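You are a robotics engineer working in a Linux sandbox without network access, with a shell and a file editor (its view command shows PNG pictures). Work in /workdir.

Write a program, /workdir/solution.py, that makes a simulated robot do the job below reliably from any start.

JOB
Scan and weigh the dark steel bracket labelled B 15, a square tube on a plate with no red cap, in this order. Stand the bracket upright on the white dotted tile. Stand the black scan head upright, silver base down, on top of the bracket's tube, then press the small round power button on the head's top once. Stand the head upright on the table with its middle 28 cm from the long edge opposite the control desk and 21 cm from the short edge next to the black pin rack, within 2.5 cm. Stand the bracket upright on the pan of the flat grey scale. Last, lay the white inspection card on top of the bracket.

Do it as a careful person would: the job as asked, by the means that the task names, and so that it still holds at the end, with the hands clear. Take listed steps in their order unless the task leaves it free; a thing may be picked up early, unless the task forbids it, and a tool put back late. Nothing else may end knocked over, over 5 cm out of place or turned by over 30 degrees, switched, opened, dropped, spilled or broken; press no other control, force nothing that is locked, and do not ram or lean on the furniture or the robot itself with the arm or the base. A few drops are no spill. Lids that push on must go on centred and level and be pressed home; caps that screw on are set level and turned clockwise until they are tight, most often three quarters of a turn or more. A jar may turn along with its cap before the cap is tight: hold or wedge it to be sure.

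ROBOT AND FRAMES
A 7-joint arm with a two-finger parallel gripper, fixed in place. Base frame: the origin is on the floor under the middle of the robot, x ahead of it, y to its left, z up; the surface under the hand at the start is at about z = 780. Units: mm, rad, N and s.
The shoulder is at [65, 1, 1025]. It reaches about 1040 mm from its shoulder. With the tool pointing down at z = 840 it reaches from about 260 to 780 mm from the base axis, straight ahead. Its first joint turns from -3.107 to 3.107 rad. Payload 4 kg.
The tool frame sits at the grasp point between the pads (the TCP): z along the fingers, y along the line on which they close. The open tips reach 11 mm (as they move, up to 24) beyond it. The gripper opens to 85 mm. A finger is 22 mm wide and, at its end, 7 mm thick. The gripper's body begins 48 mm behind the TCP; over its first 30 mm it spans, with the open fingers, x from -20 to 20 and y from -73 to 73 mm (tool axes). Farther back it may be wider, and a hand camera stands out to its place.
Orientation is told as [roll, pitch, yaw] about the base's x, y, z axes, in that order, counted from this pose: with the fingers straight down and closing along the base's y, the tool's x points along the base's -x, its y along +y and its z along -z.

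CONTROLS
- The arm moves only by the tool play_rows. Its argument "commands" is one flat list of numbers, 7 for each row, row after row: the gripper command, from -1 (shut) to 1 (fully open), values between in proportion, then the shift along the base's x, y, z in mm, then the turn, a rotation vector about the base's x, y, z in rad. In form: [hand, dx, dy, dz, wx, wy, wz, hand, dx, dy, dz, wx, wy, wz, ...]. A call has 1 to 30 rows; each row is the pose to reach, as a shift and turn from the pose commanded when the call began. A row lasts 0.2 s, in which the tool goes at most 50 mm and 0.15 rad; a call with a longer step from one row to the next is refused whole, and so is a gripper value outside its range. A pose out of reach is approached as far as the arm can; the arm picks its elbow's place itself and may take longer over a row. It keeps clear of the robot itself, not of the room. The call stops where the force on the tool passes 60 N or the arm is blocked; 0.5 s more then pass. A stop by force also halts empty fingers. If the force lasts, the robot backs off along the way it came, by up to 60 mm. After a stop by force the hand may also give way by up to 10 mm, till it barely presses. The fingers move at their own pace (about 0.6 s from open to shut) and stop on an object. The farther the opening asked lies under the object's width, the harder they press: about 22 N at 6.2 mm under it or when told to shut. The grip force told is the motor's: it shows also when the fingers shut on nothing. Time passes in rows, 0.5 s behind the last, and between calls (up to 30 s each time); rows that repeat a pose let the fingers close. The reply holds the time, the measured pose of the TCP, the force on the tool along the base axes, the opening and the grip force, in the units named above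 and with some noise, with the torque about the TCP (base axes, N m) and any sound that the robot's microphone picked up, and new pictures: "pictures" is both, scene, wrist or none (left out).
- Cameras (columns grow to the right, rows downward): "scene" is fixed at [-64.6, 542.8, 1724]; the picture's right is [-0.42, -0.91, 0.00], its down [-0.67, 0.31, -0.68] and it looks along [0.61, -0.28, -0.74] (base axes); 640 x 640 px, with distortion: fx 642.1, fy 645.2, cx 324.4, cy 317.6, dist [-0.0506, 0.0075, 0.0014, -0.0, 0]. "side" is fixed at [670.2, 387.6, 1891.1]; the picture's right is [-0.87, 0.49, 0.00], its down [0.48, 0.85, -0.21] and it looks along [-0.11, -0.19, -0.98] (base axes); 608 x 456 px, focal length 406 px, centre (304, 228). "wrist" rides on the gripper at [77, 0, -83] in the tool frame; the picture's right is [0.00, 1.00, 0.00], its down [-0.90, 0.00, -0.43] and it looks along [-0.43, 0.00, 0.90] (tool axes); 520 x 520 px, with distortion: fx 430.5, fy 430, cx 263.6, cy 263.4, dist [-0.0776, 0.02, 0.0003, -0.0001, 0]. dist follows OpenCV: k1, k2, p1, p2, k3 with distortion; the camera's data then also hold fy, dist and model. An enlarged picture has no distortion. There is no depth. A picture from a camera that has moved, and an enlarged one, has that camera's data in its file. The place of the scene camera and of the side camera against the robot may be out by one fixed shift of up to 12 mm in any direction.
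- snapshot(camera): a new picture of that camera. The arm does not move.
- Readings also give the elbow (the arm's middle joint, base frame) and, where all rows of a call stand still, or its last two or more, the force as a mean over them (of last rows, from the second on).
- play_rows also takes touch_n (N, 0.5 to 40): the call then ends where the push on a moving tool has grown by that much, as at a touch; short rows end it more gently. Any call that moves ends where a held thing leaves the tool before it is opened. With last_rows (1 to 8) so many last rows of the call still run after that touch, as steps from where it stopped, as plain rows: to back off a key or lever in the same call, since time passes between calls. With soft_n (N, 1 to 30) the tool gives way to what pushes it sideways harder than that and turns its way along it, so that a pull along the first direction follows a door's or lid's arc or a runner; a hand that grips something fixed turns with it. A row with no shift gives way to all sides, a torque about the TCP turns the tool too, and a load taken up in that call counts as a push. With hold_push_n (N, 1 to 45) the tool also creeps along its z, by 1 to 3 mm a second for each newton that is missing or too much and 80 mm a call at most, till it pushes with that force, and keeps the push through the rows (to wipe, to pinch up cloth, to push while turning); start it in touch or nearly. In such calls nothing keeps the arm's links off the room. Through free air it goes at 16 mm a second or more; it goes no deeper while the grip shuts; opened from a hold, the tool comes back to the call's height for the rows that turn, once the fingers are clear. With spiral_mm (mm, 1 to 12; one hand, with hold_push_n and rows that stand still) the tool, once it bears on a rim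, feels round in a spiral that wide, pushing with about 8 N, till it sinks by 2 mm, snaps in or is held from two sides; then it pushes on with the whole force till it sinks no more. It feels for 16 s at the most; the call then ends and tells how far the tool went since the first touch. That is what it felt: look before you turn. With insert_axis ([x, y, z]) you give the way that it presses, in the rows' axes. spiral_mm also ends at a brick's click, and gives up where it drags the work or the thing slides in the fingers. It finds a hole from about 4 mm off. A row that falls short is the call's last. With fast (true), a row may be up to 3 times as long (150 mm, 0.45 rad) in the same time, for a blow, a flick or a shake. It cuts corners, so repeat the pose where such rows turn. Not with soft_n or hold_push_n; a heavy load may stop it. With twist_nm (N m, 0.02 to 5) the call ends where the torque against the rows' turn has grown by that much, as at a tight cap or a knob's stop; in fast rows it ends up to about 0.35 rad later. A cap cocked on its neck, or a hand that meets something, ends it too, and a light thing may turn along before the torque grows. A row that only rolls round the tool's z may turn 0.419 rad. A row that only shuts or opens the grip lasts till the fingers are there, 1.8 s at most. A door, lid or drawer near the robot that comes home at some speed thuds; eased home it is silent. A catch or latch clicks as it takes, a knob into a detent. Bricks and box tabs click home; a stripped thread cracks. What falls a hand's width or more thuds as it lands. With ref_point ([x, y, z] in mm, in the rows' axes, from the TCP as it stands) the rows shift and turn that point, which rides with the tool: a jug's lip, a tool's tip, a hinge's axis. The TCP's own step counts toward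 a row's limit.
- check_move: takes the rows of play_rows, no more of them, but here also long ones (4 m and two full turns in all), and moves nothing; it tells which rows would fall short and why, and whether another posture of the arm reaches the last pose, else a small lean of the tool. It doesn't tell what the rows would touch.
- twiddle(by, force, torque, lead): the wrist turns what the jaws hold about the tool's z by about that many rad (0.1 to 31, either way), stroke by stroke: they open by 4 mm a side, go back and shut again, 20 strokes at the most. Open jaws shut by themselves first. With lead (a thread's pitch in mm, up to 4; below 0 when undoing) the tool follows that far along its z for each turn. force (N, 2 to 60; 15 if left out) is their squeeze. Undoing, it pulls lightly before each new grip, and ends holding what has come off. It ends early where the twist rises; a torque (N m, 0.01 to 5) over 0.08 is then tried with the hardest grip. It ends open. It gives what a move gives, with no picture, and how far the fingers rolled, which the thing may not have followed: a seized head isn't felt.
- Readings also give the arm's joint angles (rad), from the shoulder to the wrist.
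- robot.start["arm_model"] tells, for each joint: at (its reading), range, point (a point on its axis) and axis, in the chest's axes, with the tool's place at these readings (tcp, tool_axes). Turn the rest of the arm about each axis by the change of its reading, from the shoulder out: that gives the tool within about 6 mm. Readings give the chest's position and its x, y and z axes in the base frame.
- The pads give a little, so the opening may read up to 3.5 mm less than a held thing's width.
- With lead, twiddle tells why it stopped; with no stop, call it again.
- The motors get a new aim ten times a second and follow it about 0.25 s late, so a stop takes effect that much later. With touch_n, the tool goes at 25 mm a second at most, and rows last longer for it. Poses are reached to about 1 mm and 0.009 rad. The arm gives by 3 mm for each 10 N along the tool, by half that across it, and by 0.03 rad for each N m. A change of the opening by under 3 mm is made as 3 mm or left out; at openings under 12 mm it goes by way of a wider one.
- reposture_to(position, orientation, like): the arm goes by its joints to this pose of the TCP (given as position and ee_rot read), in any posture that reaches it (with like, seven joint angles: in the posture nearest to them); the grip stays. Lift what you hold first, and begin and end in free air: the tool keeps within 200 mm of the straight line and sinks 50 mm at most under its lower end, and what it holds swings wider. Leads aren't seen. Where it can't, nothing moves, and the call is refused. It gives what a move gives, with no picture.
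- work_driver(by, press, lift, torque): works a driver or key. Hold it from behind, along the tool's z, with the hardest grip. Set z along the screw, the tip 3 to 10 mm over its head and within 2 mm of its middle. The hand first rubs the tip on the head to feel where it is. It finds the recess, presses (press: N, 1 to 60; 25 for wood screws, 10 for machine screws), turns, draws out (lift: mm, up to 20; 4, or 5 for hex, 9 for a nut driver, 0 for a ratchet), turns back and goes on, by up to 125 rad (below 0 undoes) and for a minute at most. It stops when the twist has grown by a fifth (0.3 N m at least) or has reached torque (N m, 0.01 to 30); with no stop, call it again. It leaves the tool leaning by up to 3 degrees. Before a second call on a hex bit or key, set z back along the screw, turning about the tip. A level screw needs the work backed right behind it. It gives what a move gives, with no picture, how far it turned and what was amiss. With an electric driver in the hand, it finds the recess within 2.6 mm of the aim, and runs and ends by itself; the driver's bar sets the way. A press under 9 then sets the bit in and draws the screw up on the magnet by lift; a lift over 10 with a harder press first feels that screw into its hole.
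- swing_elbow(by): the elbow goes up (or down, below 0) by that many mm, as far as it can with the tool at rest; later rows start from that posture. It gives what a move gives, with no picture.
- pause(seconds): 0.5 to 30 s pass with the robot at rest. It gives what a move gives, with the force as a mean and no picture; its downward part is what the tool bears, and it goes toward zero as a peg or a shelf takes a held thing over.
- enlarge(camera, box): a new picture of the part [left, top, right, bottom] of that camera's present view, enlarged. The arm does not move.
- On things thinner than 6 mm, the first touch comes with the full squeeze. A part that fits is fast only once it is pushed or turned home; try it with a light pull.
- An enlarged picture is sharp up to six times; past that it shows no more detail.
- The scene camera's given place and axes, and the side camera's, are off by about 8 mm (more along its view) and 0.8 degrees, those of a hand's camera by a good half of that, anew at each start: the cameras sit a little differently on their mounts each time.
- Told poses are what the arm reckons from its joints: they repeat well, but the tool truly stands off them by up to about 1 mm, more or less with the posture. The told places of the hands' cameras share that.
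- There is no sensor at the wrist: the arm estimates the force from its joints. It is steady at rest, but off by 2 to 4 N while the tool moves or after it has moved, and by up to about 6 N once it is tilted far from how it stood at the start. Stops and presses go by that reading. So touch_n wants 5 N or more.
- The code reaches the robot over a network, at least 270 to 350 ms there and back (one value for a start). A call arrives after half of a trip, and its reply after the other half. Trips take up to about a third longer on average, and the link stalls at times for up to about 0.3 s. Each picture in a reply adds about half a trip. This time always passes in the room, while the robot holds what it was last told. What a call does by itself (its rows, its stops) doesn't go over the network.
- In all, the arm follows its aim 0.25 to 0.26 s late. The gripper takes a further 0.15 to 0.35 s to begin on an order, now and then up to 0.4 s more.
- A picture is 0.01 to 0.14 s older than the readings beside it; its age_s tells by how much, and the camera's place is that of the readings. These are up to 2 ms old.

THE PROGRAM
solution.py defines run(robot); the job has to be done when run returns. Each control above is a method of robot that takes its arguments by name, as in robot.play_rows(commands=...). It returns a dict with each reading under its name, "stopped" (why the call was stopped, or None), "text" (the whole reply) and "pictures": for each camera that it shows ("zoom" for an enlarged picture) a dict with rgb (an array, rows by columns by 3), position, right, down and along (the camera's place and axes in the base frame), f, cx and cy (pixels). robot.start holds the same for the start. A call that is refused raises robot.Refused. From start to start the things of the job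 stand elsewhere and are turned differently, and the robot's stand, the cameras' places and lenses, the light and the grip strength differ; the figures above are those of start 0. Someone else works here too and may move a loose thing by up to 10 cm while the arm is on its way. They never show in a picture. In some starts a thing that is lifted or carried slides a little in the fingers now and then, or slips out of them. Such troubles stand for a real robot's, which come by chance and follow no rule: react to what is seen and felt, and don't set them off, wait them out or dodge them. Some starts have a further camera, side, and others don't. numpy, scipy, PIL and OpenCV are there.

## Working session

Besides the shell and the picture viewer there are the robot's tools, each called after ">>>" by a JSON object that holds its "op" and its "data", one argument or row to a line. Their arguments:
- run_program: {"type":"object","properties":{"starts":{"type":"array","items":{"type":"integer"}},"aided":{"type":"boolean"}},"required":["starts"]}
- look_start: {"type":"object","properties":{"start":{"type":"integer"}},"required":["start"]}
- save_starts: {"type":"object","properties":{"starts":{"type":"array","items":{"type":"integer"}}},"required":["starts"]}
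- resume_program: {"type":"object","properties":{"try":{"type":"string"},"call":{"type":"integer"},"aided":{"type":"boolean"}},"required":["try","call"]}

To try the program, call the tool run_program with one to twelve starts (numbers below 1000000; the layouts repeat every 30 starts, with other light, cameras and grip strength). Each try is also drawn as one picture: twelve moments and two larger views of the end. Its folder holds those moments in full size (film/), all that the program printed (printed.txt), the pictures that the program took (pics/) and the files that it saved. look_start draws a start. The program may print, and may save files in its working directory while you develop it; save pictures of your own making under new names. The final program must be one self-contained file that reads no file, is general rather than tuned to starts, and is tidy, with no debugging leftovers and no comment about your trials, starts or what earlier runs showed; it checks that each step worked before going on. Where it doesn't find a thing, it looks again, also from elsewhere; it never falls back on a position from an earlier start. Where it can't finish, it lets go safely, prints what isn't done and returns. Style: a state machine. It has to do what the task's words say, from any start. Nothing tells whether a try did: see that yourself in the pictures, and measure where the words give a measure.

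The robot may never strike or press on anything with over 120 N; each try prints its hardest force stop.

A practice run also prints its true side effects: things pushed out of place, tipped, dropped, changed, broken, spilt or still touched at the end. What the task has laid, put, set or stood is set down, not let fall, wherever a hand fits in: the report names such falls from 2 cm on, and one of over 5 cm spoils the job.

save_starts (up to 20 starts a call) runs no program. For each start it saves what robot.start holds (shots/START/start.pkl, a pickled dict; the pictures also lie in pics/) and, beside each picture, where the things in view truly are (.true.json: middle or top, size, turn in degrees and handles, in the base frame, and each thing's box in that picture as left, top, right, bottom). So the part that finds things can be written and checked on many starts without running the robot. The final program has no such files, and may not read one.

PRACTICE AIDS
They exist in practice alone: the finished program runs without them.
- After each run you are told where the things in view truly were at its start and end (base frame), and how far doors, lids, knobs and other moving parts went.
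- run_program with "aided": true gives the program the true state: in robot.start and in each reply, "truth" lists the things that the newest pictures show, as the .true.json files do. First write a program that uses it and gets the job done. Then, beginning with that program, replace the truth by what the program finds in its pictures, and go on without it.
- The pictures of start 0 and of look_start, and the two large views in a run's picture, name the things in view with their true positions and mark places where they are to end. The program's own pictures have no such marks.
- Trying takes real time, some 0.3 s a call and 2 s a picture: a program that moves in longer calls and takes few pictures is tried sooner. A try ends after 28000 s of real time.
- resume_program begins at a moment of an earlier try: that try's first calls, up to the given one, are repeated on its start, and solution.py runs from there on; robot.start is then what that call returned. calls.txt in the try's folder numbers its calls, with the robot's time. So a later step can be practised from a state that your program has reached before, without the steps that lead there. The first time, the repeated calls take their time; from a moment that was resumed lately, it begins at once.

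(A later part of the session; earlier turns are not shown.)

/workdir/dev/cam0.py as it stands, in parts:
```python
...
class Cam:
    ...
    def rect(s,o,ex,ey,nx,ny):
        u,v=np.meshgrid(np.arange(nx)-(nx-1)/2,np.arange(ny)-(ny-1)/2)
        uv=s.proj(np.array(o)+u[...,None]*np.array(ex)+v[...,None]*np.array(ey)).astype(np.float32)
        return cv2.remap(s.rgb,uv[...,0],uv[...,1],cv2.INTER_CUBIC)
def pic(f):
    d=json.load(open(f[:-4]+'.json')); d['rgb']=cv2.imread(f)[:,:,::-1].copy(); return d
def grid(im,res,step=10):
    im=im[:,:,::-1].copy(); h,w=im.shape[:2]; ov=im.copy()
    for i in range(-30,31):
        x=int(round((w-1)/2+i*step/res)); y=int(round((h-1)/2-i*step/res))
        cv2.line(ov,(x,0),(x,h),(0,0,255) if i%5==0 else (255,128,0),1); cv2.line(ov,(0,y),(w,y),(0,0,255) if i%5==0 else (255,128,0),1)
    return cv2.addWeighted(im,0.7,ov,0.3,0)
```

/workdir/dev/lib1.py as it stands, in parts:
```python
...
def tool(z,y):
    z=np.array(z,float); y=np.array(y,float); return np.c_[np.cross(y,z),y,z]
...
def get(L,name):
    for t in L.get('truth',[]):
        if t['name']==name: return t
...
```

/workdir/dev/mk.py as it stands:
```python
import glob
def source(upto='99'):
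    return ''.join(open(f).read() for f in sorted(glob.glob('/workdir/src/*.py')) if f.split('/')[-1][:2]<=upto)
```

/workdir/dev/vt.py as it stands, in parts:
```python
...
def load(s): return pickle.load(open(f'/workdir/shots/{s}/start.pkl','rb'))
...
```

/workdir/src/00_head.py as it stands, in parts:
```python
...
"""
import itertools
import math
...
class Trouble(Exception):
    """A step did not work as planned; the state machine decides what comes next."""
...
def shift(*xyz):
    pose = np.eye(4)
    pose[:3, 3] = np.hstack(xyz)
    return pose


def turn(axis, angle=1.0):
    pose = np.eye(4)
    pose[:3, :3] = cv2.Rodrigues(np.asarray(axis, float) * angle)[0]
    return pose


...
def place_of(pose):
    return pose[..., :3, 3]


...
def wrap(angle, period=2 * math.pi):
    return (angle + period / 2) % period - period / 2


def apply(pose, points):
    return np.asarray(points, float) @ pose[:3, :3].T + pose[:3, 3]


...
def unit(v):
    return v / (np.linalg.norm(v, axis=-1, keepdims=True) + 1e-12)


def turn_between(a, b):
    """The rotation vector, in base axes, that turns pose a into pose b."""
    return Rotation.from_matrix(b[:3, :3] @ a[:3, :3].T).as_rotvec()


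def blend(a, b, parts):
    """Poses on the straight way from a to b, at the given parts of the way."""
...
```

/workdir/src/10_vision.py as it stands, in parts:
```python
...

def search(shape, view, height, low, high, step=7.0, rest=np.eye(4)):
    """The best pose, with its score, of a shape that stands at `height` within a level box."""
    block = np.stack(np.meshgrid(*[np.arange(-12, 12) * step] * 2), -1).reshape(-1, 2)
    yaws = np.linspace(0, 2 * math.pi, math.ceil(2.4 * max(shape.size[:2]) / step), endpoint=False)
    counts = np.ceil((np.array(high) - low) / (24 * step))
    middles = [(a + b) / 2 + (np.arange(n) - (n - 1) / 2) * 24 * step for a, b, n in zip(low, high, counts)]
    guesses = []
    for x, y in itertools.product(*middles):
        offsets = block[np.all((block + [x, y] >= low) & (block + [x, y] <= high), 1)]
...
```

```bash
cd /workdir; python3 - <<'E'
import pickle,json,numpy as np
np.set_printoptions(precision=2,suppress=True,linewidth=200)
s=pickle.load(open('shots/0/start.pkl','rb'))
print(s['arm_model']); print([k for k in s])
print(set(tuple(pickle.load(open(f'shots/{i}/start.pkl','rb'))['chest position']) for i in range(70)))
for i in range(30):
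    t={}
    for c in ['scene','wrist','side']:
        try:
            for x in json.load(open(f'shots/{i}/pics/000_{c}.true.json'))['things']: t[x['name']]=x
        except Exception as e: pass
    e=np.array(t['welding table top']['top'][:2])-[445,680]
    g=lambda n:(np.array(t[n].get('centre',t[n].get('top'))[:2]))
    c=g('index card')
    print(i,'edge',e,'card',c,c-e,int(np.hypot(*(c-[60,0]))),t['index card']['yaw'],'tile',g('calibration tile')-e,'br',g('welded bracket')-e,'head',g('black scan head'),'scale',g('parts scale pan')-e)
E
cat runs/008*/calls.txt | head -30; ls runs
```

```text
{'at': [1.79367, -0.50231, 1.22121, 1.60326, 0.47543, 1.70763, 2.59391], 'range': [[-3.05433, 3.05433], [-2.19911, 2.19911], [-3.05433, 3.05433], [0.03491, 2.53073], [-3.05433, 3.05433], [-2.04204, 2.04204], [-3.05433, 3.05433]], 'point': [[60.0, 0.0, -128.4], [65.2, 1.2, 0.0], [93.8, -96.2, 184.4], [112.9, -190.3, 371.7], [286.0, -78.2, 403.0], [375.5, -23.5, 417.4], [375.5, -23.5, 250.0]], 'axis': [[0.0, 0.0, 1.0], [-0.9753, -0.221, 0.0], [-0.1064, 0.4695, -0.8765], [-0.5161, 0.7274, 0.4523], [-0.846, -0.5155, -0.1363], [-0.5202, 0.8541, -0.0014], [-0.0007, 0.0012, 1.0]], 'slides': [False, False, False, False, False, False, False], 'tcp': [375.6, -23.7, 107.9], 'tool_axes': [[-1.0, 0.0007, -0.0007], [0.0007, 1.0, -0.0012], [0.0007, -0.0012, -1.0]]}
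['stopped', 'text', 'time_s', 'position', 'ee_rot', 'wrist_force', 'ft_torque', 'opening', 'finger_force', 'joint angles', 'elbow', 'chest position', 'chest axes', 'pictures', 'arm_model']
{(-0.2, -0.0, 1024.8), (-0.0, -0.0, 1024.7), (-0.1, -0.0, 1024.8), (0.4, -0.1, 1024.9), (0.0, 0.1, 1024.8), (0.2, -0.0, 1024.8), (0.2, 0.2, 1024.9), (-0.0, 0.0, 1024.9), (0.1, 0.1, 1024.6), (0.1, -0.0, 1024.7), (0.1, 0.1, 1024.8), (-0.0, 0.2, 1025.0), (-0.2, 0.1, 1024.8), (-0.1, -0.0, 1024.7), (-0.1, 0.1, 1024.8), (-0.2, 0.0, 1024.9), (0.1, -0.0, 1024.9), (-0.1, -0.0, 1024.9), (-0.0, -0.1, 1024.8), (0.1, 0.1, 1024.7), (-0.1, 0.1, 1024.7), (0.1, -0.2, 1024.7), (-0.1, -0.1, 1024.8), (0.1, -0.2, 1024.9), (0.2, 0.1, 1024.9), (-0.0, -0.0, 1024.6), (0.1, 0.2, 1024.8), (-0.1, -0.2, 1024.9), (0.1, -0.1, 1024.8), (0.0, -0.1, 1024.7), (-0.0, -0.3, 1024.8), (0.0, -0.0, 1024.8), (0.0, 0.2, 1024.9), (0.0, 0.1, 1025.0), (-0.1, 0.2, 1024.7), (0.0, -0.1, 1024.9), (-0.1, -0.1, 1024.7), (0.1, -0.0, 1024.6), (0.1, 0.2, 1024.7), (-0.1, -0.1, 1024.9), (0.1, 0.0, 1024.8), (0.1, -0.3, 1024.8)}
0 edge [ 220. -290.] card [591. 601.] [371. 891.] 801 147.0 tile [172. 719.] br [139. 341.] head [656.  34.] scale [480. 646.]
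1 edge [ 220. -490.] card [664. 489.] [444. 979.] 777 32.0 tile [356. 538.] br [124. 551.] head [788. -83.] scale [480. 732.]
2 edge [ 220. -340.] card [562. 502.] [342. 842.] 709 144.0 tile [301. 520.] br [ 85. 395.] head [716. -22.] scale [480. 526.]
3 edge [ 270. -290.] card [535. 412.] [265. 702.] 628 99.0 tile [101. 539.] br [115. 379.] head [783. 103.] scale [441. 602.]
4 edge [ 170. -290.] card [465. 688.] [295. 978.] 798 146.0 tile [337. 602.] br [129. 435.] head [725. 114.] scale [526. 602.]
5 edge [ 220. -290.] card [478. 289.] [258. 579.] 508 -13.0 tile [ 46. 472.] br [288. 202.] head [583. 101.] scale [428. 602.]
6 edge [ 270. -240.] card [604. 552.] [334. 792.] 775 -180.0 tile [ 72. 541.] br [134. 295.] head [579.  78.] scale [364. 602.]
7 edge [ 220. -240.] card [562. 515.] [342. 755.] 719 49.0 tile [288. 528.] br [207. 309.] head [666.  82.] scale [480. 531.]
8 edge [ 270. -290.] card [576. 308.] [306. 598.] 600 -24.0 tile [234. 778.] br [286. 250.] head [747.  -5.] scale [480. 669.]
9 edge [ 220. -290.] card [543. 603.] [323. 893.] 772 113.0 tile [219. 713.] br [129. 116.] head [662.  10.] scale [480. 520.]
10 edge [ 220. -340.] card [494. 475.] [274. 815.] 643 -140.0 tile [ 71. 499.] br [145. 259.] head [656.  68.] scale [407. 602.]
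11 edge [ 220. -240.] card [479. 646.] [259. 886.] 769 -140.0 tile [112. 494.] br [106. 348.] head [606.  88.] scale [480. 689.]
12 edge [ 220. -240.] card [477. 758.] [257. 998.] 865 -29.0 tile [237. 561.] br [ 86. 647.] head [718.  88.] scale [480. 724.]
13 edge [ 270. -290.] card [537. 340.] [267. 630.] 585 24.0 tile [240. 403.] br [ 77. 493.] head [734.  -8.] scale [480. 540.]
14 edge [ 270. -340.] card [527. 505.] [257. 845.] 687 69.0 tile [113. 587.] br [ 58. 254.] head [685.  -7.] scale [382. 602.]
15 edge [ 270. -240.] card [611. 594.] [341. 834.] 810 -159.0 tile [112. 606.] br [ 87. 426.] head [754. 163.] scale [363. 602.]
16 edge [ 220. -240.] card [540. 579.] [320. 819.] 752 -65.0 tile [171. 653.] br [103. 390.] head [683. 108.] scale [449. 602.]
17 edge [ 170. -340.] card [451. 500.] [281. 840.] 634 99.0 tile [208. 585.] br [196. 369.] head [679.   5.] scale [376. 602.]
18 edge [ 220. -290.] card [621. 603.] [401. 893.] 823 8.0 tile [116. 593.] br [208. 336.] head [758. 155.] scale [480. 648.]
19 edge [ 220. -290.] card [544. 598.] [324. 888.] 769 137.0 tile [ 50. 574.] br [134. 325.] head [611. 180.] scale [480. 668.]
20 edge [ 270. -340.] card [566. 563.] [296. 903.] 756 8.0 tile [238. 779.] br [234. 475.] head [773. -10.] scale [428. 602.]
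21 edge [ 170. -290.] card [457. 472.] [287. 762.] 616 -158.0 tile [269. 480.] br [262. 191.] head [586.   5.] scale [480. 514.]
22 edge [ 220. -290.] card [518. 528.] [298. 818.] 698 44.0 tile [254. 607.] br [215. 264.] head [640. 188.] scale [480. 699.]
23 edge [ 270. -240.] card [654. 587.] [384. 827.] 835 8.0 tile [281. 598.] br [ 93. 262.] head [753.  98.] scale [480. 568.]
24 edge [ 170. -290.] card [555. 276.] [385. 566.] 566 87.0 tile [220. 463.] br [260. 217.] head [643.  62.] scale [527. 602.]
25 edge [ 270. -290.] card [657. 563.] [387. 853.] 820 -27.0 tile [ 71. 703.] br [ 79. 345.] head [648.  94.] scale [448. 602.]
26 edge [ 270. -240.] card [507. 360.] [237. 600.] 573 177.0 tile [235. 777.] br [212. 329.] head [762. 145.] scale [480. 690.]
27 edge [ 270. -340.] card [560. 633.] [290. 973.] 806 -53.0 tile [273. 529.] br [340. 215.] head [818.  42.] scale [426. 602.]
28 edge [ 270. -290.] card [652. 606.] [382. 896.] 847 29.0 tile [113. 656.] br [191. 407.] head [753.  15.] scale [527. 602.]
29 edge [ 170. -290.] card [440. 568.] [270. 858.] 683 -175.0 tile [ 93. 627.] br [123. 260.] head [612.  39.] scale [364. 602.]
1 8.3 s reposture_to
2 10.1 s play_rows
3 11.8 s play_rows
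4 14.0 s play_rows
5 15.6 s play_rows
6 17.3 s pause
7 17.6 s enlarge
8 20.9 s play_rows
9 22.7 s pause
10 23.0 s enlarge
11 27.4 s play_rows
12 29.1 s pause
13 29.4 s enlarge
14 31.4 s play_rows
15 35.2 s play_rows
16 36.5 s play_rows
17 39.3 s play_rows
18 40.9 s play_rows
19 45.1 s play_rows
20 46.9 s pause
21 49.0 s play_rows
003_start0
004_start0
005_start0
006_start0
007_start0
008_start0
```

```bash
cd /workdir; sed -n 1,60p dev/cam0.py; cat dev/mont.py; ls runs/008_start0/pics runs/008_start0/film | head -50; head -c 1500 runs/008_start0/printed.txt
```

```text
import sys; sys.path.insert(0,'/workdir/dev')
from lib1 import *
import json,glob
class Cam:
    def __init__(s,d,corr=None):
        s.rgb=d['rgb']; s.c=np.array(d['position'],float)
        s.R=Rot.from_matrix(np.array([d['right'],d['down'],d['along']],float).T).as_matrix()
        s.f=np.array([d['f'],d.get('fy',d['f'])]); s.pp=np.array([d['cx'],d['cy']]); s.k=np.array(d.get('dist',np.zeros(5)),float)
        s.c0,s.R0=s.c,s.R
        if corr is not None: s.correct(corr)
    def correct(s,x):
        s.c=s.c0+s.R0@x[:3]; s.R=s.R0@Rot.from_rotvec(x[3:6]).as_matrix(); return s
    def proj(s,P):
        q=(np.asarray(P,float)-s.c)@s.R; x=q[...,0]/q[...,2]; y=q[...,1]/q[...,2]; r=x*x+y*y; k=s.k
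        g=1+r*(k[0]+r*(k[1]+r*k[4]))
        return np.stack([x*g+2*k[2]*x*y+k[3]*(r+2*x*x),y*g+k[2]*(r+2*y*y)+2*k[3]*x*y],-1)*s.f+s.pp
    def ray(s,uv):
        K=np.array([[s.f[0],0,s.pp[0]],[0,s.f[1],s.pp[1]],[0,0,1]])
        n=cv2.undistortPoints(np.asarray(uv,float).reshape(-1,1,2),K,s.k).reshape(-1,2)
        return np.c_[n,np.ones(len(n))]@s.R.T
    def hit(s,uv,z,ax=2):
        r=s.ray(uv); return s.c+r*((z-s.c[ax])/r[:,ax])[:,None]
    def rect(s,o,ex,ey,nx,ny):
        u,v=np.meshgrid(np.arange(nx)-(nx-1)/2,np.arange(ny)-(ny-1)/2)
        uv=s.proj(np.array(o)+u[...,None]*np.array(ex)+v[...,None]*np.array(ey)).astype(np.float32)
        return cv2.remap(s.rgb,uv[...,0],uv[...,1],cv2.INTER_CUBIC)
def pic(f):
    d=json.load(open(f[:-4]+'.json')); d['rgb']=cv2.imread(f)[:,:,::-1].copy(); return d
def grid(im,res,step=10):
    im=im[:,:,::-1].copy(); h,w=im.shape[:2]; ov=im.copy()
    for i in range(-30,31):
        x=int(round((w-1)/2+i*step/res)); y=int(round((h-1)/2-i*step/res))
        cv2.line(ov,(x,0),(x,h),(0,0,255) if i%5==0 else (255,128,0),1); cv2.line(ov,(0,y),(w,y),(0,0,255) if i%5==0 else (255,128,0),1)
    return cv2.addWeighted(im,0.7,ov,0.3,0)
import sys,cv2,numpy as np
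out=sys.argv[1]; cols=int(sys.argv[2]); size=int(sys.argv[3]); ims=[]
for f in sys.argv[4:]:
    im=cv2.imread(f); k=size/max(im.shape[:2])
    im=cv2.resize(im,None,fx=k,fy=k,interpolation=cv2.INTER_AREA if k<1 else cv2.INTER_CUBIC)
    c=np.zeros((size,size,3),np.uint8); c[:min(size,im.shape[0]),:min(size,im.shape[1])]=im[:size,:size]
    cv2.putText(c,f.split('/')[-1][:-4],(3,14),0,0.5,(0,0,255),1); ims.append(c)
while len(ims)%cols: ims.append(np.zeros_like(ims[0]))
cv2.imwrite(out,np.vstack([np.hstack(ims[i:i+cols]) for i in range(0,len(ims),cols)]))
runs/008_start0/film:
00_0s.png
01_8s.png
02_8s.png
03_14s.png
04_21s.png
05_27s.png
06_27s.png
07_35s.png
08_41s.png
09_47s.png
10_47s.png
11_50s.png

runs/008_start0/pics:
000_scene.json
000_scene.png
000_side.json
000_side.png
000_wrist.json
000_wrist.png
003_wrist.json
003_wrist.png
009_zoom.json
009_zoom.png
013_zoom.json
013_zoom.png
017_zoom.json
017_zoom.png
018_wrist.json
018_wrist.png
028_wrist.json
028_wrist.png
[592.792 603.029 804.164] [[ 0.614  0.749  0.248]
 [ 0.695 -0.662  0.281]
 [ 0.375  0.    -0.927]]
jump t 8.3 err [0.6 0.3 0.2] pos [543.4, 553.3, 954.4] rot [   0.    22.  -131.4] F [-1.5, 1.3, -0.5] T [-0.34, -0.37, -0.04] op 85.3 0.0 q [ 0.85  0.83 -0.01  0.95  0.01  0.97 -0.  ] stop  
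 t 10.1 err [ 0.3  0.1 -0.1] pos [593.1, 603.1, 864.1] rot [   0.    22.  -131.3] F [0.5, 0.5, -0.2] T [-0.02, 0.22, 0.1] op 47.2 0.0 q [ 0.84  1.12 -0.    0.62  0.    1.01  0.  ] stop  [0.87, 1.15, -0.99]
{'name': 'index card', 'centre': [591.0, 601.0, 781.0], 'size': [127.0, 76.0, 2.0], 'yaw': 147.0, 'tilt': 0, 'foot_top_z': [780.0, 782.0]}
 t 11.8 err [-0.1  0.1 -0.4] pos [592.7, 603.1, 815.8] rot [   0.    22.  -131.3] F [0.3, 0.7, -1.0] T [-0.28, -0.01, 0.16] op 47.2 0.0 q [ 0.84  1.17 -0.    0.69  0.    0.9   0.  ] stop  [0.21, 1.03, -0.89]
 t 14.0 err [ 0.6  0.2 19.1] pos [593.4, 603.2, 805.3] rot [   0.    22.  -131.3] F [-0.7, 1.0, 1.4] T [-0.28, -0.04, 0.14] op 47.2 0.1 q [ 0.84  1.18 -0.    0.69  0.    0.89  0.  ] stop stopped in row 7: the force on the tool changed by as much a 
dz 1.1356503810891354
 t 15.6 err [ 1.6  1.6 -0.3] pos [595.0, 604.8, 805.0] rot [   0.    22.2 -131.3] F [-1.9, -1.2, 7.4] T [-0.14, -0.08, 0.0] op 47.5 0.9 q [ 0.84  1.18 -0.    0.68  0.    0.89  0.  ] stop  [-1.78, -0.8, 5.39]
pause  t 17.3 err [ 1.8  1.8 -0.3] pos [595.2, 605.0, 805.0] rot [   0.    22.3 -131.3] F [-1.7, -1.1, 7.4] T [-0.11, -0.09, 0.02] op 47.5 0.8 q [ 0.84  1.18 -0.    0.68  0.    0
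```

```bash
cd /workdir; cat > dev/t6.py <<'E'
import sys; sys.path.insert(0,'/workdir/dev')
from cam0 import *
ims=[]
for s,e in ((17,(170,-340)),(2,(220,-340)),(4,(170,-290))):
  for c,z in (('wrist',780),('scene',780)):
    cam=Cam(pic(f'shots/{s}/pics/000_{c}.png'))
    im=cam.rect([e[0]+550,e[1]+200,z],[0,-1,0],[-1,0,0],460,400)
    ims.append(grid(im,1,50))
cv2.imwrite('v/rack.png',np.vstack([np.hstack(ims[0::2]),np.hstack(ims[1::2])]))
E
python3 dev/t6.py; python3 dev/mont.py v/m.png 3 500 runs/008_start0/film/05_27s.png shots/17/pics/000_scene.png shots/2/pics/000_scene.png shots/0/pics/000_side.png shots/4/pics/000_scene.png shots/1/pics/000_scene.png
```

```text
(no output)
```

View /workdir/v/rack.png

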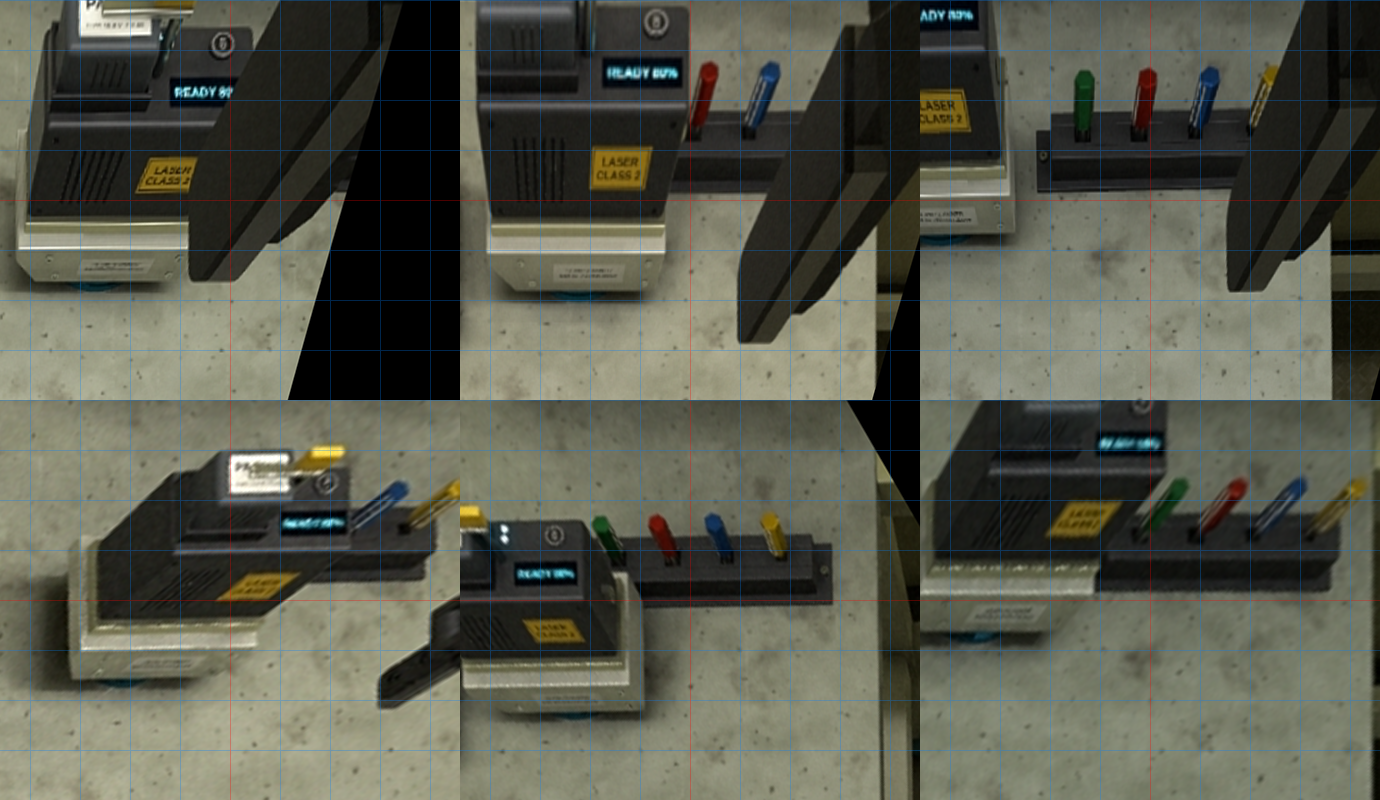

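View /workdir/v/m.png

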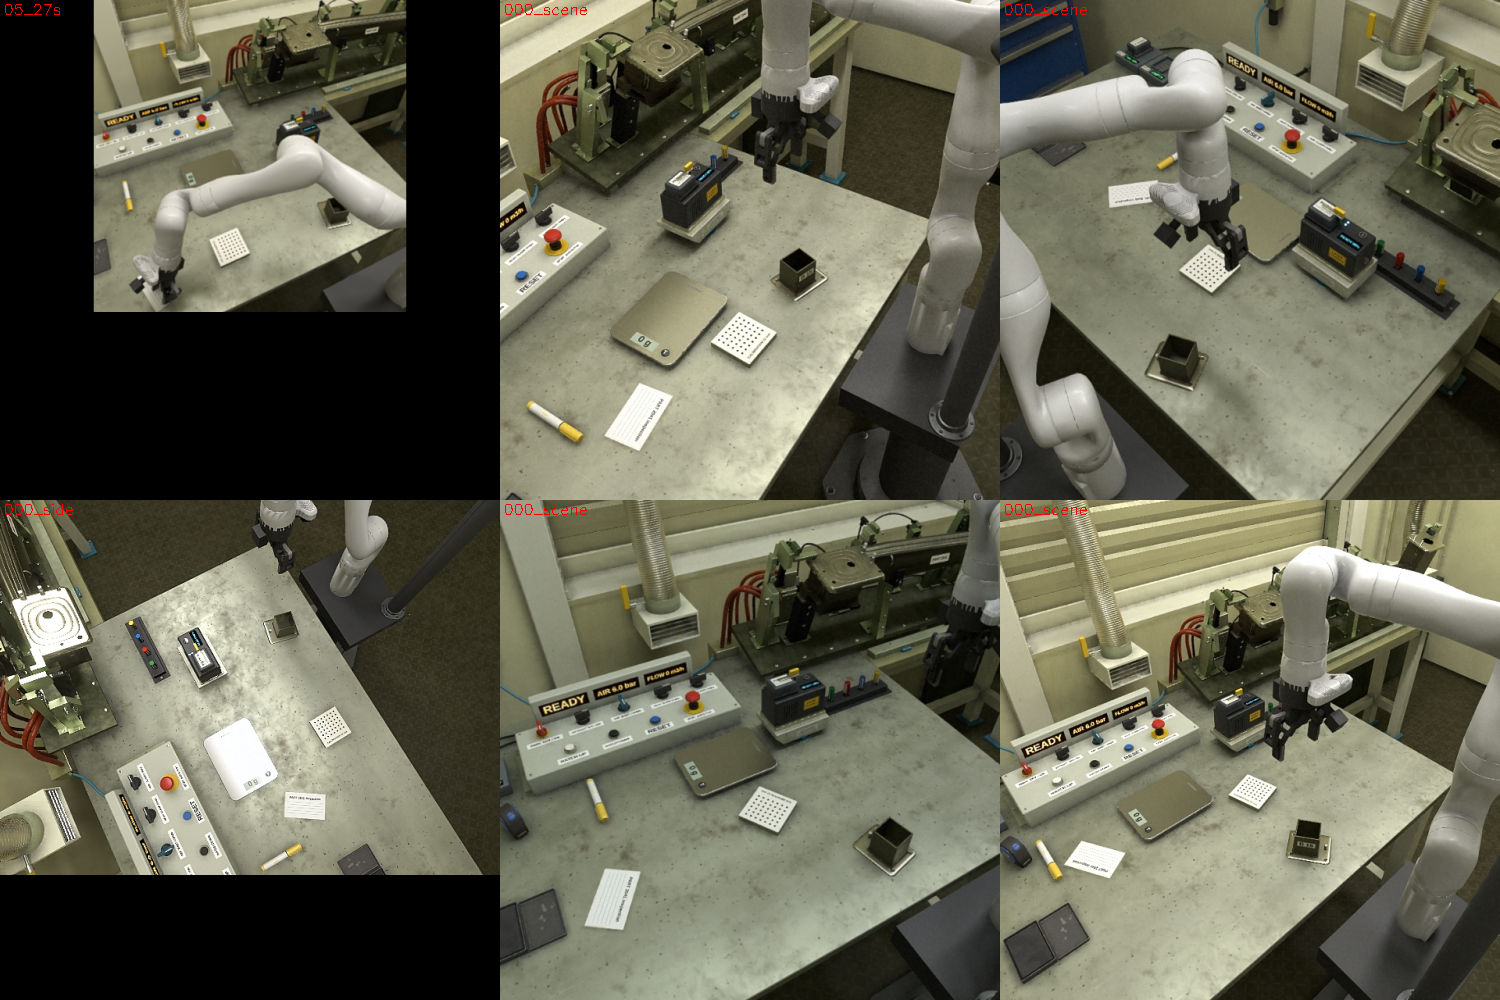

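```bash
cd /workdir; cat > src/30_arm.py <<'E'


# --------------------------------------------------------------------------------- the arm

SHOULDER = np.array([60.0, 0, 1025])
UPPER_ARM, FOREARM, HAND = 420.8, 314.3, 309.5
DOWN = np.diag([-1.0, 1, -1, 1])        # the tool at zero roll, pitch and yaw
OPEN, SHUT = 85.0, 0.0

# Balls (x, y, z, radius) in the tool's frame that enclose the hand behind its fingertips.
HAND_BALLS = np.array([[0, 48, -65, 24], [0, -48, -65, 24], [0, 0, -70, 25], [0, 0, -120, 44],
                       [85, 0, -95, 32], [-50, 0, -95, 26], [55, 20, -190, 30], [55, -20, -190, 30],
                       [0, 0, -180, 48], [0, 0, -245, 48], [0, 0, -HAND, 55]], float)


def wrist_of(poses):
    return place_of(poses) - HAND * poses[..., :3, 2]


def backed(pose, distance):
    return pose @ shift(0, 0, -distance)


def standoff(pose, distance):
    """The pose backed off along the fingers, and swung round its old TCP into easy reach."""
    to_shoulder, back = SHOULDER - place_of(pose), -pose[:3, 2]
    span, length = np.linalg.norm(to_shoulder), HAND + distance
    angle = math.acos(unit(to_shoulder) @ back)
    reach = np.clip(np.linalg.norm(length * back - to_shoulder), 320, 690)
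    easy = math.acos(np.clip((span ** 2 + length ** 2 - reach ** 2) / (2 * span * length), -1, 1))
    swing = turn(unit(np.cross(to_shoulder, back)), easy - angle)
    return shift(place_of(pose)) @ swing @ shift(-place_of(pose)) @ backed(pose, distance)


class Kinematics:
    """The arm's joints and links, for many postures at once."""

    def __init__(self, start):
        model = start["arm_model"]
        chest = shift(start["chest position"])
        chest[:3, :3] = np.transpose(start["chest axes"])
        self.at = np.array(model["at"])
        self.low, self.high = np.transpose(model["range"])
        self.points = apply(chest, model["point"])
        self.axes = unit(np.array(model["axis"]) @ chest[:3, :3].T)
        self.tool = chest @ shift(model["tcp"])
        self.tool[:3, :3] = Rotation.from_matrix(chest[:3, :3] @ np.transpose(model["tool_axes"])).as_matrix()
        self.twists = np.zeros((7, 4, 4))
        self.twists[:, :3, :3] = np.cross(np.eye(3), self.axes[:, None])
        self.twists[:, :3, 3] = np.cross(self.points, self.axes)

    def forward(self, joints):
        """The tool's pose, and a point on and the direction of each joint's axis."""
        frame, points, axes = np.eye(4), [], []
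        for index, twist in enumerate(self.twists):
            angle = (joints[..., index] - self.at[index])[..., None, None]
            frame = frame @ (np.eye(4) + np.sin(angle) * twist + (1 - np.cos(angle)) * (twist @ twist))
            points.append(frame[..., :3, :3] @ self.points[index] + place_of(frame))
            axes.append(frame[..., :3, :3] @ self.axes[index])
        return frame @ self.tool, np.stack(points, -2), np.stack(axes, -2)

    def track(self, joints, paths):
        """The postures in which the arm would follow these paths, one from each posture."""
        postures = []
        for goals in np.moveaxis(paths, 1, 0):
            for _ in range(8):
                poses, points, axes = self.forward(joints)
                error = np.c_[(place_of(goals) - place_of(poses)) / 300,
                              np.cross(poses[:, :3, :3], goals[:, :3, :3], axis=1).sum(2) / 2]
                rates = np.concatenate([np.cross(axes, place_of(poses)[:, None] - points) / 300, axes], 2)
                square = rates.transpose(0, 2, 1) @ rates + 1e-3 * np.eye(6)
                step = (rates @ np.linalg.solve(square, error[..., None]))[..., 0]
                joints = joints + step / np.maximum(np.abs(step).max(1, keepdims=True) / 0.4, 1)
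                if np.abs(step).max() < 0.03:
                    break
            postures.append(joints)
        return np.stack(postures, 1)

    @staticmethod
    def posture(pose, swivel, flip):
        """Joint angles for a pose, with the elbow swivelled from the top and one of two wrists."""
        wrist = wrist_of(pose) - SHOULDER
        span = np.linalg.norm(wrist)
        along = (span ** 2 + UPPER_ARM ** 2 - FOREARM ** 2) / (2 * span)
        up = apply(turn(unit(wrist), swivel), unit(Z - wrist[2] * wrist / span ** 2))
        elbow = along * unit(wrist) + math.sqrt(max(UPPER_ARM ** 2 - along ** 2, 0)) * up
        ahead = math.atan2(wrist[1], wrist[0])
        q1 = ahead + wrap(math.atan2(elbow[1], elbow[0]) - ahead, math.pi)
        q2 = math.atan2(elbow[0] * math.cos(q1) + elbow[1] * math.sin(q1), elbow[2])
        frame = turn(Z, q1) @ turn(Y, q2)
        forearm = unit(wrist - elbow) @ frame[:3, :3]
        q3, q4 = math.atan2(forearm[1], forearm[0]), math.acos(forearm[2])
        frame = frame @ turn(Z, q3) @ turn(Y, q4)
        rest = frame.T[:3, :3] @ pose[:3, :3]
        q5, q6 = math.atan2(rest[1, 2], rest[0, 2]), math.acos(np.clip(rest[2, 2], -1, 1))
        q7 = math.atan2(-rest[2, 1], rest[2, 0])
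        if flip:
            q5, q6, q7 = q5 + math.pi, -q6, q7 + math.pi
        return wrap(np.array([q1, q2, -q3, q4, -q5, q6, -q7]))

    def balls(self, joints):
        """The middles and radii of balls that enclose the arm and the hand."""
        poses, points, _ = self.forward(joints)
        elbow, wrist = points[..., 3:4, :], wrist_of(poses)[..., None, :]
        hand = place_of(poses)[..., None, :] + HAND_BALLS[:, :3] @ np.swapaxes(poses[..., :3, :3], -1, -2)
        upper = elbow + np.linspace(0, 0.66, 5)[:, None] * (SHOULDER - elbow)
        lower = elbow + np.linspace(0.25, 0.75, 3)[:, None] * (wrist - elbow)
        return np.concatenate([hand, upper, lower], -2), np.r_[HAND_BALLS[:, 3], np.full(8, 50.0)]


class Arm:
    """Moves the robot and keeps its latest readings."""

    def __init__(self, robot):
        self.robot, self.asked_opening = robot, OPEN
        self.read(robot.start)

    def read(self, reply):
        self.reply, self.opening, self.joints = reply, reply["opening"], np.array(reply["joint angles"])
        self.pose = shift(reply["position"])
        self.pose[:3, :3] = Rotation.from_euler("xyz", reply["ee_rot"]).as_matrix() @ DOWN[:3, :3]

    def play(self, poses, **options):
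        """Plays one row for each pose.  Returns why it was stopped, or None."""
        begin = self.pose
        for first in range(0, len(poses), 26):
            rows = [np.r_[2 * self.asked_opening / OPEN - 1, place_of(pose) - place_of(begin),
                          turn_between(begin, pose)] for pose in poses[first:first + 26]]
            self.read(self.robot.play_rows(commands=np.ravel(rows).tolist(), **options))
            begin = poses[first:first + 26][-1]
            if self.reply["stopped"]:
                return self.reply["stopped"]
            if np.linalg.norm(place_of(self.pose) - place_of(begin)) > 25:
                return "the arm fell short of its pose"
        return None

    def glide(self, *poses, speed=160, **options):
        """Goes smoothly through the poses, at about `speed` mm/s.  Returns why it stopped, or None."""
        poses = [self.pose, *poses]
        rows = [max(np.linalg.norm(place_of(b) - place_of(a)) / (0.2 * speed),
                    np.linalg.norm(turn_between(a, b)) / min(0.1, speed / 1000), 1e-6)
                for a, b in zip(poses, poses[1:])]
        marks = np.r_[0, np.cumsum(rows)]
        count = math.ceil(marks[-1]) + 3
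        pace = np.minimum(np.minimum(np.arange(1, count + 1), np.arange(count, 0, -1)) / 3, 1)
        legs = np.interp(np.cumsum(pace) / pace.sum() * marks[-1], marks, np.arange(len(poses)))
        starts = np.minimum(legs.astype(int), len(rows) - 1)
        steps = [blend(poses[i], poses[i + 1], [leg - i])[0] for i, leg in zip(starts, legs)]
        return self.play(steps + [poses[-1]], **options)

    def move(self, *poses, **options):
        stopped = self.glide(*poses, **options)
        if stopped:
            raise Trouble(f"a move was cut short ({stopped})")

    def feel(self, goal, force, speed=10):
        """Creeps toward the goal and tells whether it touched something on the way."""
        count = math.ceil(np.linalg.norm(place_of(goal) - place_of(self.pose)) / (0.2 * speed))
        return self.play(blend(self.pose, goal, np.arange(1, count + 1) / count), touch_n=force) is not None

    def set_opening(self, opening):
        self.asked_opening = opening
        self.play([self.pose] * 4)

    def reposture(self, pose, like):
        angles = Rotation.from_matrix(pose[:3, :3] @ DOWN[:3, :3]).as_euler("xyz")
        self.read(self.robot.reposture_to(position=place_of(pose).tolist(), orientation=angles.tolist(),
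                                          like=like.tolist()))
        if self.reply["stopped"]:
            raise Trouble(f"a move was cut short ({self.reply['stopped']})")


# -------------------------------------------------------------------------------- planning

class Box:
    """An upright obstacle."""

    def __init__(self, pose, low, high):
        self.inverse, self.top = np.linalg.inv(pose), pose[2, 3] + high[2]
        self.middle, self.half = (np.array(high) + low) / 2, (np.array(high) - low) / 2

    def gap(self, points, axes=3):
        beyond = np.abs(apply(self.inverse, points) - self.middle) - self.half
        return np.linalg.norm(np.maximum(beyond[..., :axes], 0), axis=-1)


ROBOT_STAND = [Box(np.eye(4), (-90, -130, 0), (160, 210, 740)),
               Box(np.eye(4), (20, -40, 740), (100, 40, 980)),
               Box(np.eye(4), (-80, 150, 740), (-40, 190, 2000))]

Plan = collections.namedtuple("Plan", "cost option posture")


class Pilot:
    """Picks, among ways to do a step, one that the arm can follow with room to spare."""

    # What it costs to begin in the present posture (None) or in a new one (swivel, flip).
    BEGINNINGS = [(0.0, None)] + [(1.0 + abs(swivel) + flip / 2, (swivel, flip))
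                                  for swivel in (0, -0.4, 0.4, -0.8, 0.8) for flip in (False, True)]

    def __init__(self, arm, kinematics):
        self.arm, self.kinematics = arm, kinematics

    def strain(self, joints, paths, room):
        """The cost of following each path in these postures; infinite where it can't be done."""
        middles, radii = self.kinematics.balls(joints)
        gap = np.min([(box.gap(middles) - radii).min((1, 2)) for box in ROBOT_STAND + room], 0)
        margins = np.minimum(joints - self.kinematics.low, self.kinematics.high - joints).min(1)
        missed = np.linalg.norm(wrist_of(self.kinematics.forward(joints)[0]) - wrist_of(paths), axis=2).max(1)
        straight_wrist = np.abs(joints[..., 5]).min(1)
        cost = (3 * np.maximum(1 - gap / 40, 0) ** 2 + 3 * np.sum(np.maximum(1 - margins / 0.35, 0) ** 2, 1)
                + np.maximum(1 - straight_wrist / 0.3, 0))
        return np.where((gap > 0) & (margins.min(1) > 0.02) & (missed < 5), cost, np.inf)

    def way_there(self, goals, beginnings, room):
        """The postures in which the arm would get to the goals, and what that costs."""
        parts = np.linspace(0.1, 1, 10)
        straight = np.array([blend(self.arm.pose, goal, parts) for goal in goals])
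        joints = np.tile(self.arm.joints, (len(goals), len(parts), 1))
        anew = np.array([beginning is not None for beginning in beginnings])
        if not anew.all():
            joints[~anew] = self.kinematics.track(joints[~anew, 0], straight[~anew])
        if anew.any():
            ends = np.array([self.kinematics.posture(goal, *beginning)
                             for goal, beginning in zip(goals, beginnings) if beginning])
            ends = self.kinematics.track(ends, goals[anew, None])
            joints[anew] += parts[:, None] * (ends - self.arm.joints)
        curved = self.kinematics.forward(joints)[0]
        stray = np.linalg.norm(place_of(curved) - place_of(straight), axis=2).max(1)
        curved[:, -1] = goals
        cost = self.strain(joints, np.where(anew[:, None, None, None], curved, straight), room)
        return joints[:, -1], cost + np.maximum(stray - 150, 0) / 50

    def rank(self, options, path_for, room, room_at_work):
        """Plans for the (cost, option) pairs that can be carried out, the cheapest first."""
        entries = sorted(((cost + extra, index, beginning) for index, (cost, _) in enumerate(options)
                          for extra, beginning in self.BEGINNINGS), key=lambda entry: entry[0])
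        paths, plans = {}, []
        while entries and (len(plans) < 4 or entries[0][0] < plans[0].cost):
            batch = []
            while entries and len(batch) < 150:
                cost, index, beginning = entries.pop(0)
                if index not in paths:
                    path = np.array(path_for(options[index][1]))
                    reach = np.linalg.norm(wrist_of(path) - SHOULDER, axis=1)
                    paths[index] = path if 250 < reach.min() and reach.max() < 727 else None
                if paths[index] is not None:
                    batch.append((cost, options[index][1], beginning, paths[index]))
            if batch:
                costs, chosen, beginnings, ways = zip(*batch)
                ways = np.array(ways)
                postures, travel = self.way_there(ways[:, 0], beginnings, room)
                totals = costs + travel + self.strain(self.kinematics.track(postures, ways), ways, room_at_work)
                plans += [Plan(total, option, posture if beginning else None)
                          for total, option, posture, beginning in zip(totals, chosen, postures, beginnings)
                          if np.isfinite(total)]
                plans.sort(key=lambda plan: plan.cost)
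        return plans

    def begin(self, options, path_for, room, room_at_work):
        """Moves to the beginning of the best option's path and returns that option."""
        for plan in self.rank(options, path_for, room, room_at_work)[:12]:
            goal = path_for(plan.option)[0]
            if plan.posture is None:
                self.arm.move(goal)
                return plan.option
            with contextlib.suppress(self.arm.robot.Refused):
                self.arm.reposture(goal, plan.posture)
                return plan.option
        raise Trouble("the arm has no way to get there")
E
sed -i 's/^import itertools/import collections\nimport contextlib\nimport enum\nimport itertools/' src/00_head.py
sed -i 's/, step=7.0, rest=np.eye(4)):/, step=7.0):/' src/10_vision.py
cat > dev/t7.py <<'E'
import sys,pickle,time; sys.path.insert(0,'/workdir/dev')
from mk import source
exec(source('30'))
np.set_printoptions(precision=2,suppress=True,linewidth=200)
st=pickle.load(open('shots/0/start.pkl','rb')); k=Kinematics(st)
rng=np.random.default_rng(0)
for i in range(6):
    P=shift(rng.uniform(300,600),rng.uniform(-300,400),900)@turn(Z,rng.uniform(-3,3))@turn(Y,rng.uniform(-1,1))@DOWN
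    for sw,fl in ((0,False),(0.8,True)):
        q=k.posture(P,sw,fl); T=k.forward(q)[0]
        q2=k.track(q[None],P[None,None])[0,0]
        print(q,(T-P)[:3,3],np.linalg.norm(turn_between(T,P)).round(3),(k.forward(q2)[0]-P)[:3,3])
E
python3 dev/t7.py
```

```text
[-0.02  1.13  0.    0.86  0.38  2.04  0.42] [-0.04  1.21 -0.43] 0.0 [-0.  0.  0.]
[-0.3   1.25 -0.86  0.86 -2.26 -2.27 -3.08] [-3.79 -2.79  8.97] 0.0 [-0.11  0.01 -0.02]
[ 0.62  1.36  1.77  0.   -1.76  2.24 -3.11] [  3.5  -14.99 -14.24] 0.001 [-8.08 -3.31  2.52]
[ 0.62  1.36  1.77  0.    1.38 -2.24  0.03] [  3.88 -15.64 -14.14] 0.001 [-8.15 -3.38  2.45]
[ 0.22  0.81  0.    1.67 -1.12  1.19 -0.72] [ 0.16  1.1  -0.12] 0.0 [-0.  0.  0.]
[-0.33  1.04 -0.97  1.67  2.84 -0.74  1.8 ] [-6.33 -2.92  8.6 ] 0.0 [-0.15 -0.01 -0.21]
[-0.78  1.    0.    0.9  -0.53  1.62 -0.9 ] [ 0.98  0.67 -0.13] 0.001 [0. 0. 0.]
[-1.08  1.13 -0.89  0.9  -2.97 -1.55  1.85] [-5.48  1.51  8.58] 0.0 [-0.08  0.09 -0.1 ]
[0.25 0.59 0.   1.56 0.18 0.99 1.59] [-0.35  1.15 -0.38] 0.0 [-0.  0. -0.]
[-0.36  0.84 -1.12  1.56 -2.21 -1.33 -2.13] [-8.99 -3.53  8.45] 0.0 [-0.15 -0.02 -0.19]
[-0.43  0.28  0.    2.13  0.41  0.81 -1.98] [ 0.45  1.17 -0.42] 0.0 [-0.  0. -0.]
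[-1.38  0.7  -1.43  2.13 -2.18 -1.32  0.48] [-11.43   7.21   7.95] 0.0 [ 0.  0. -0.]
```

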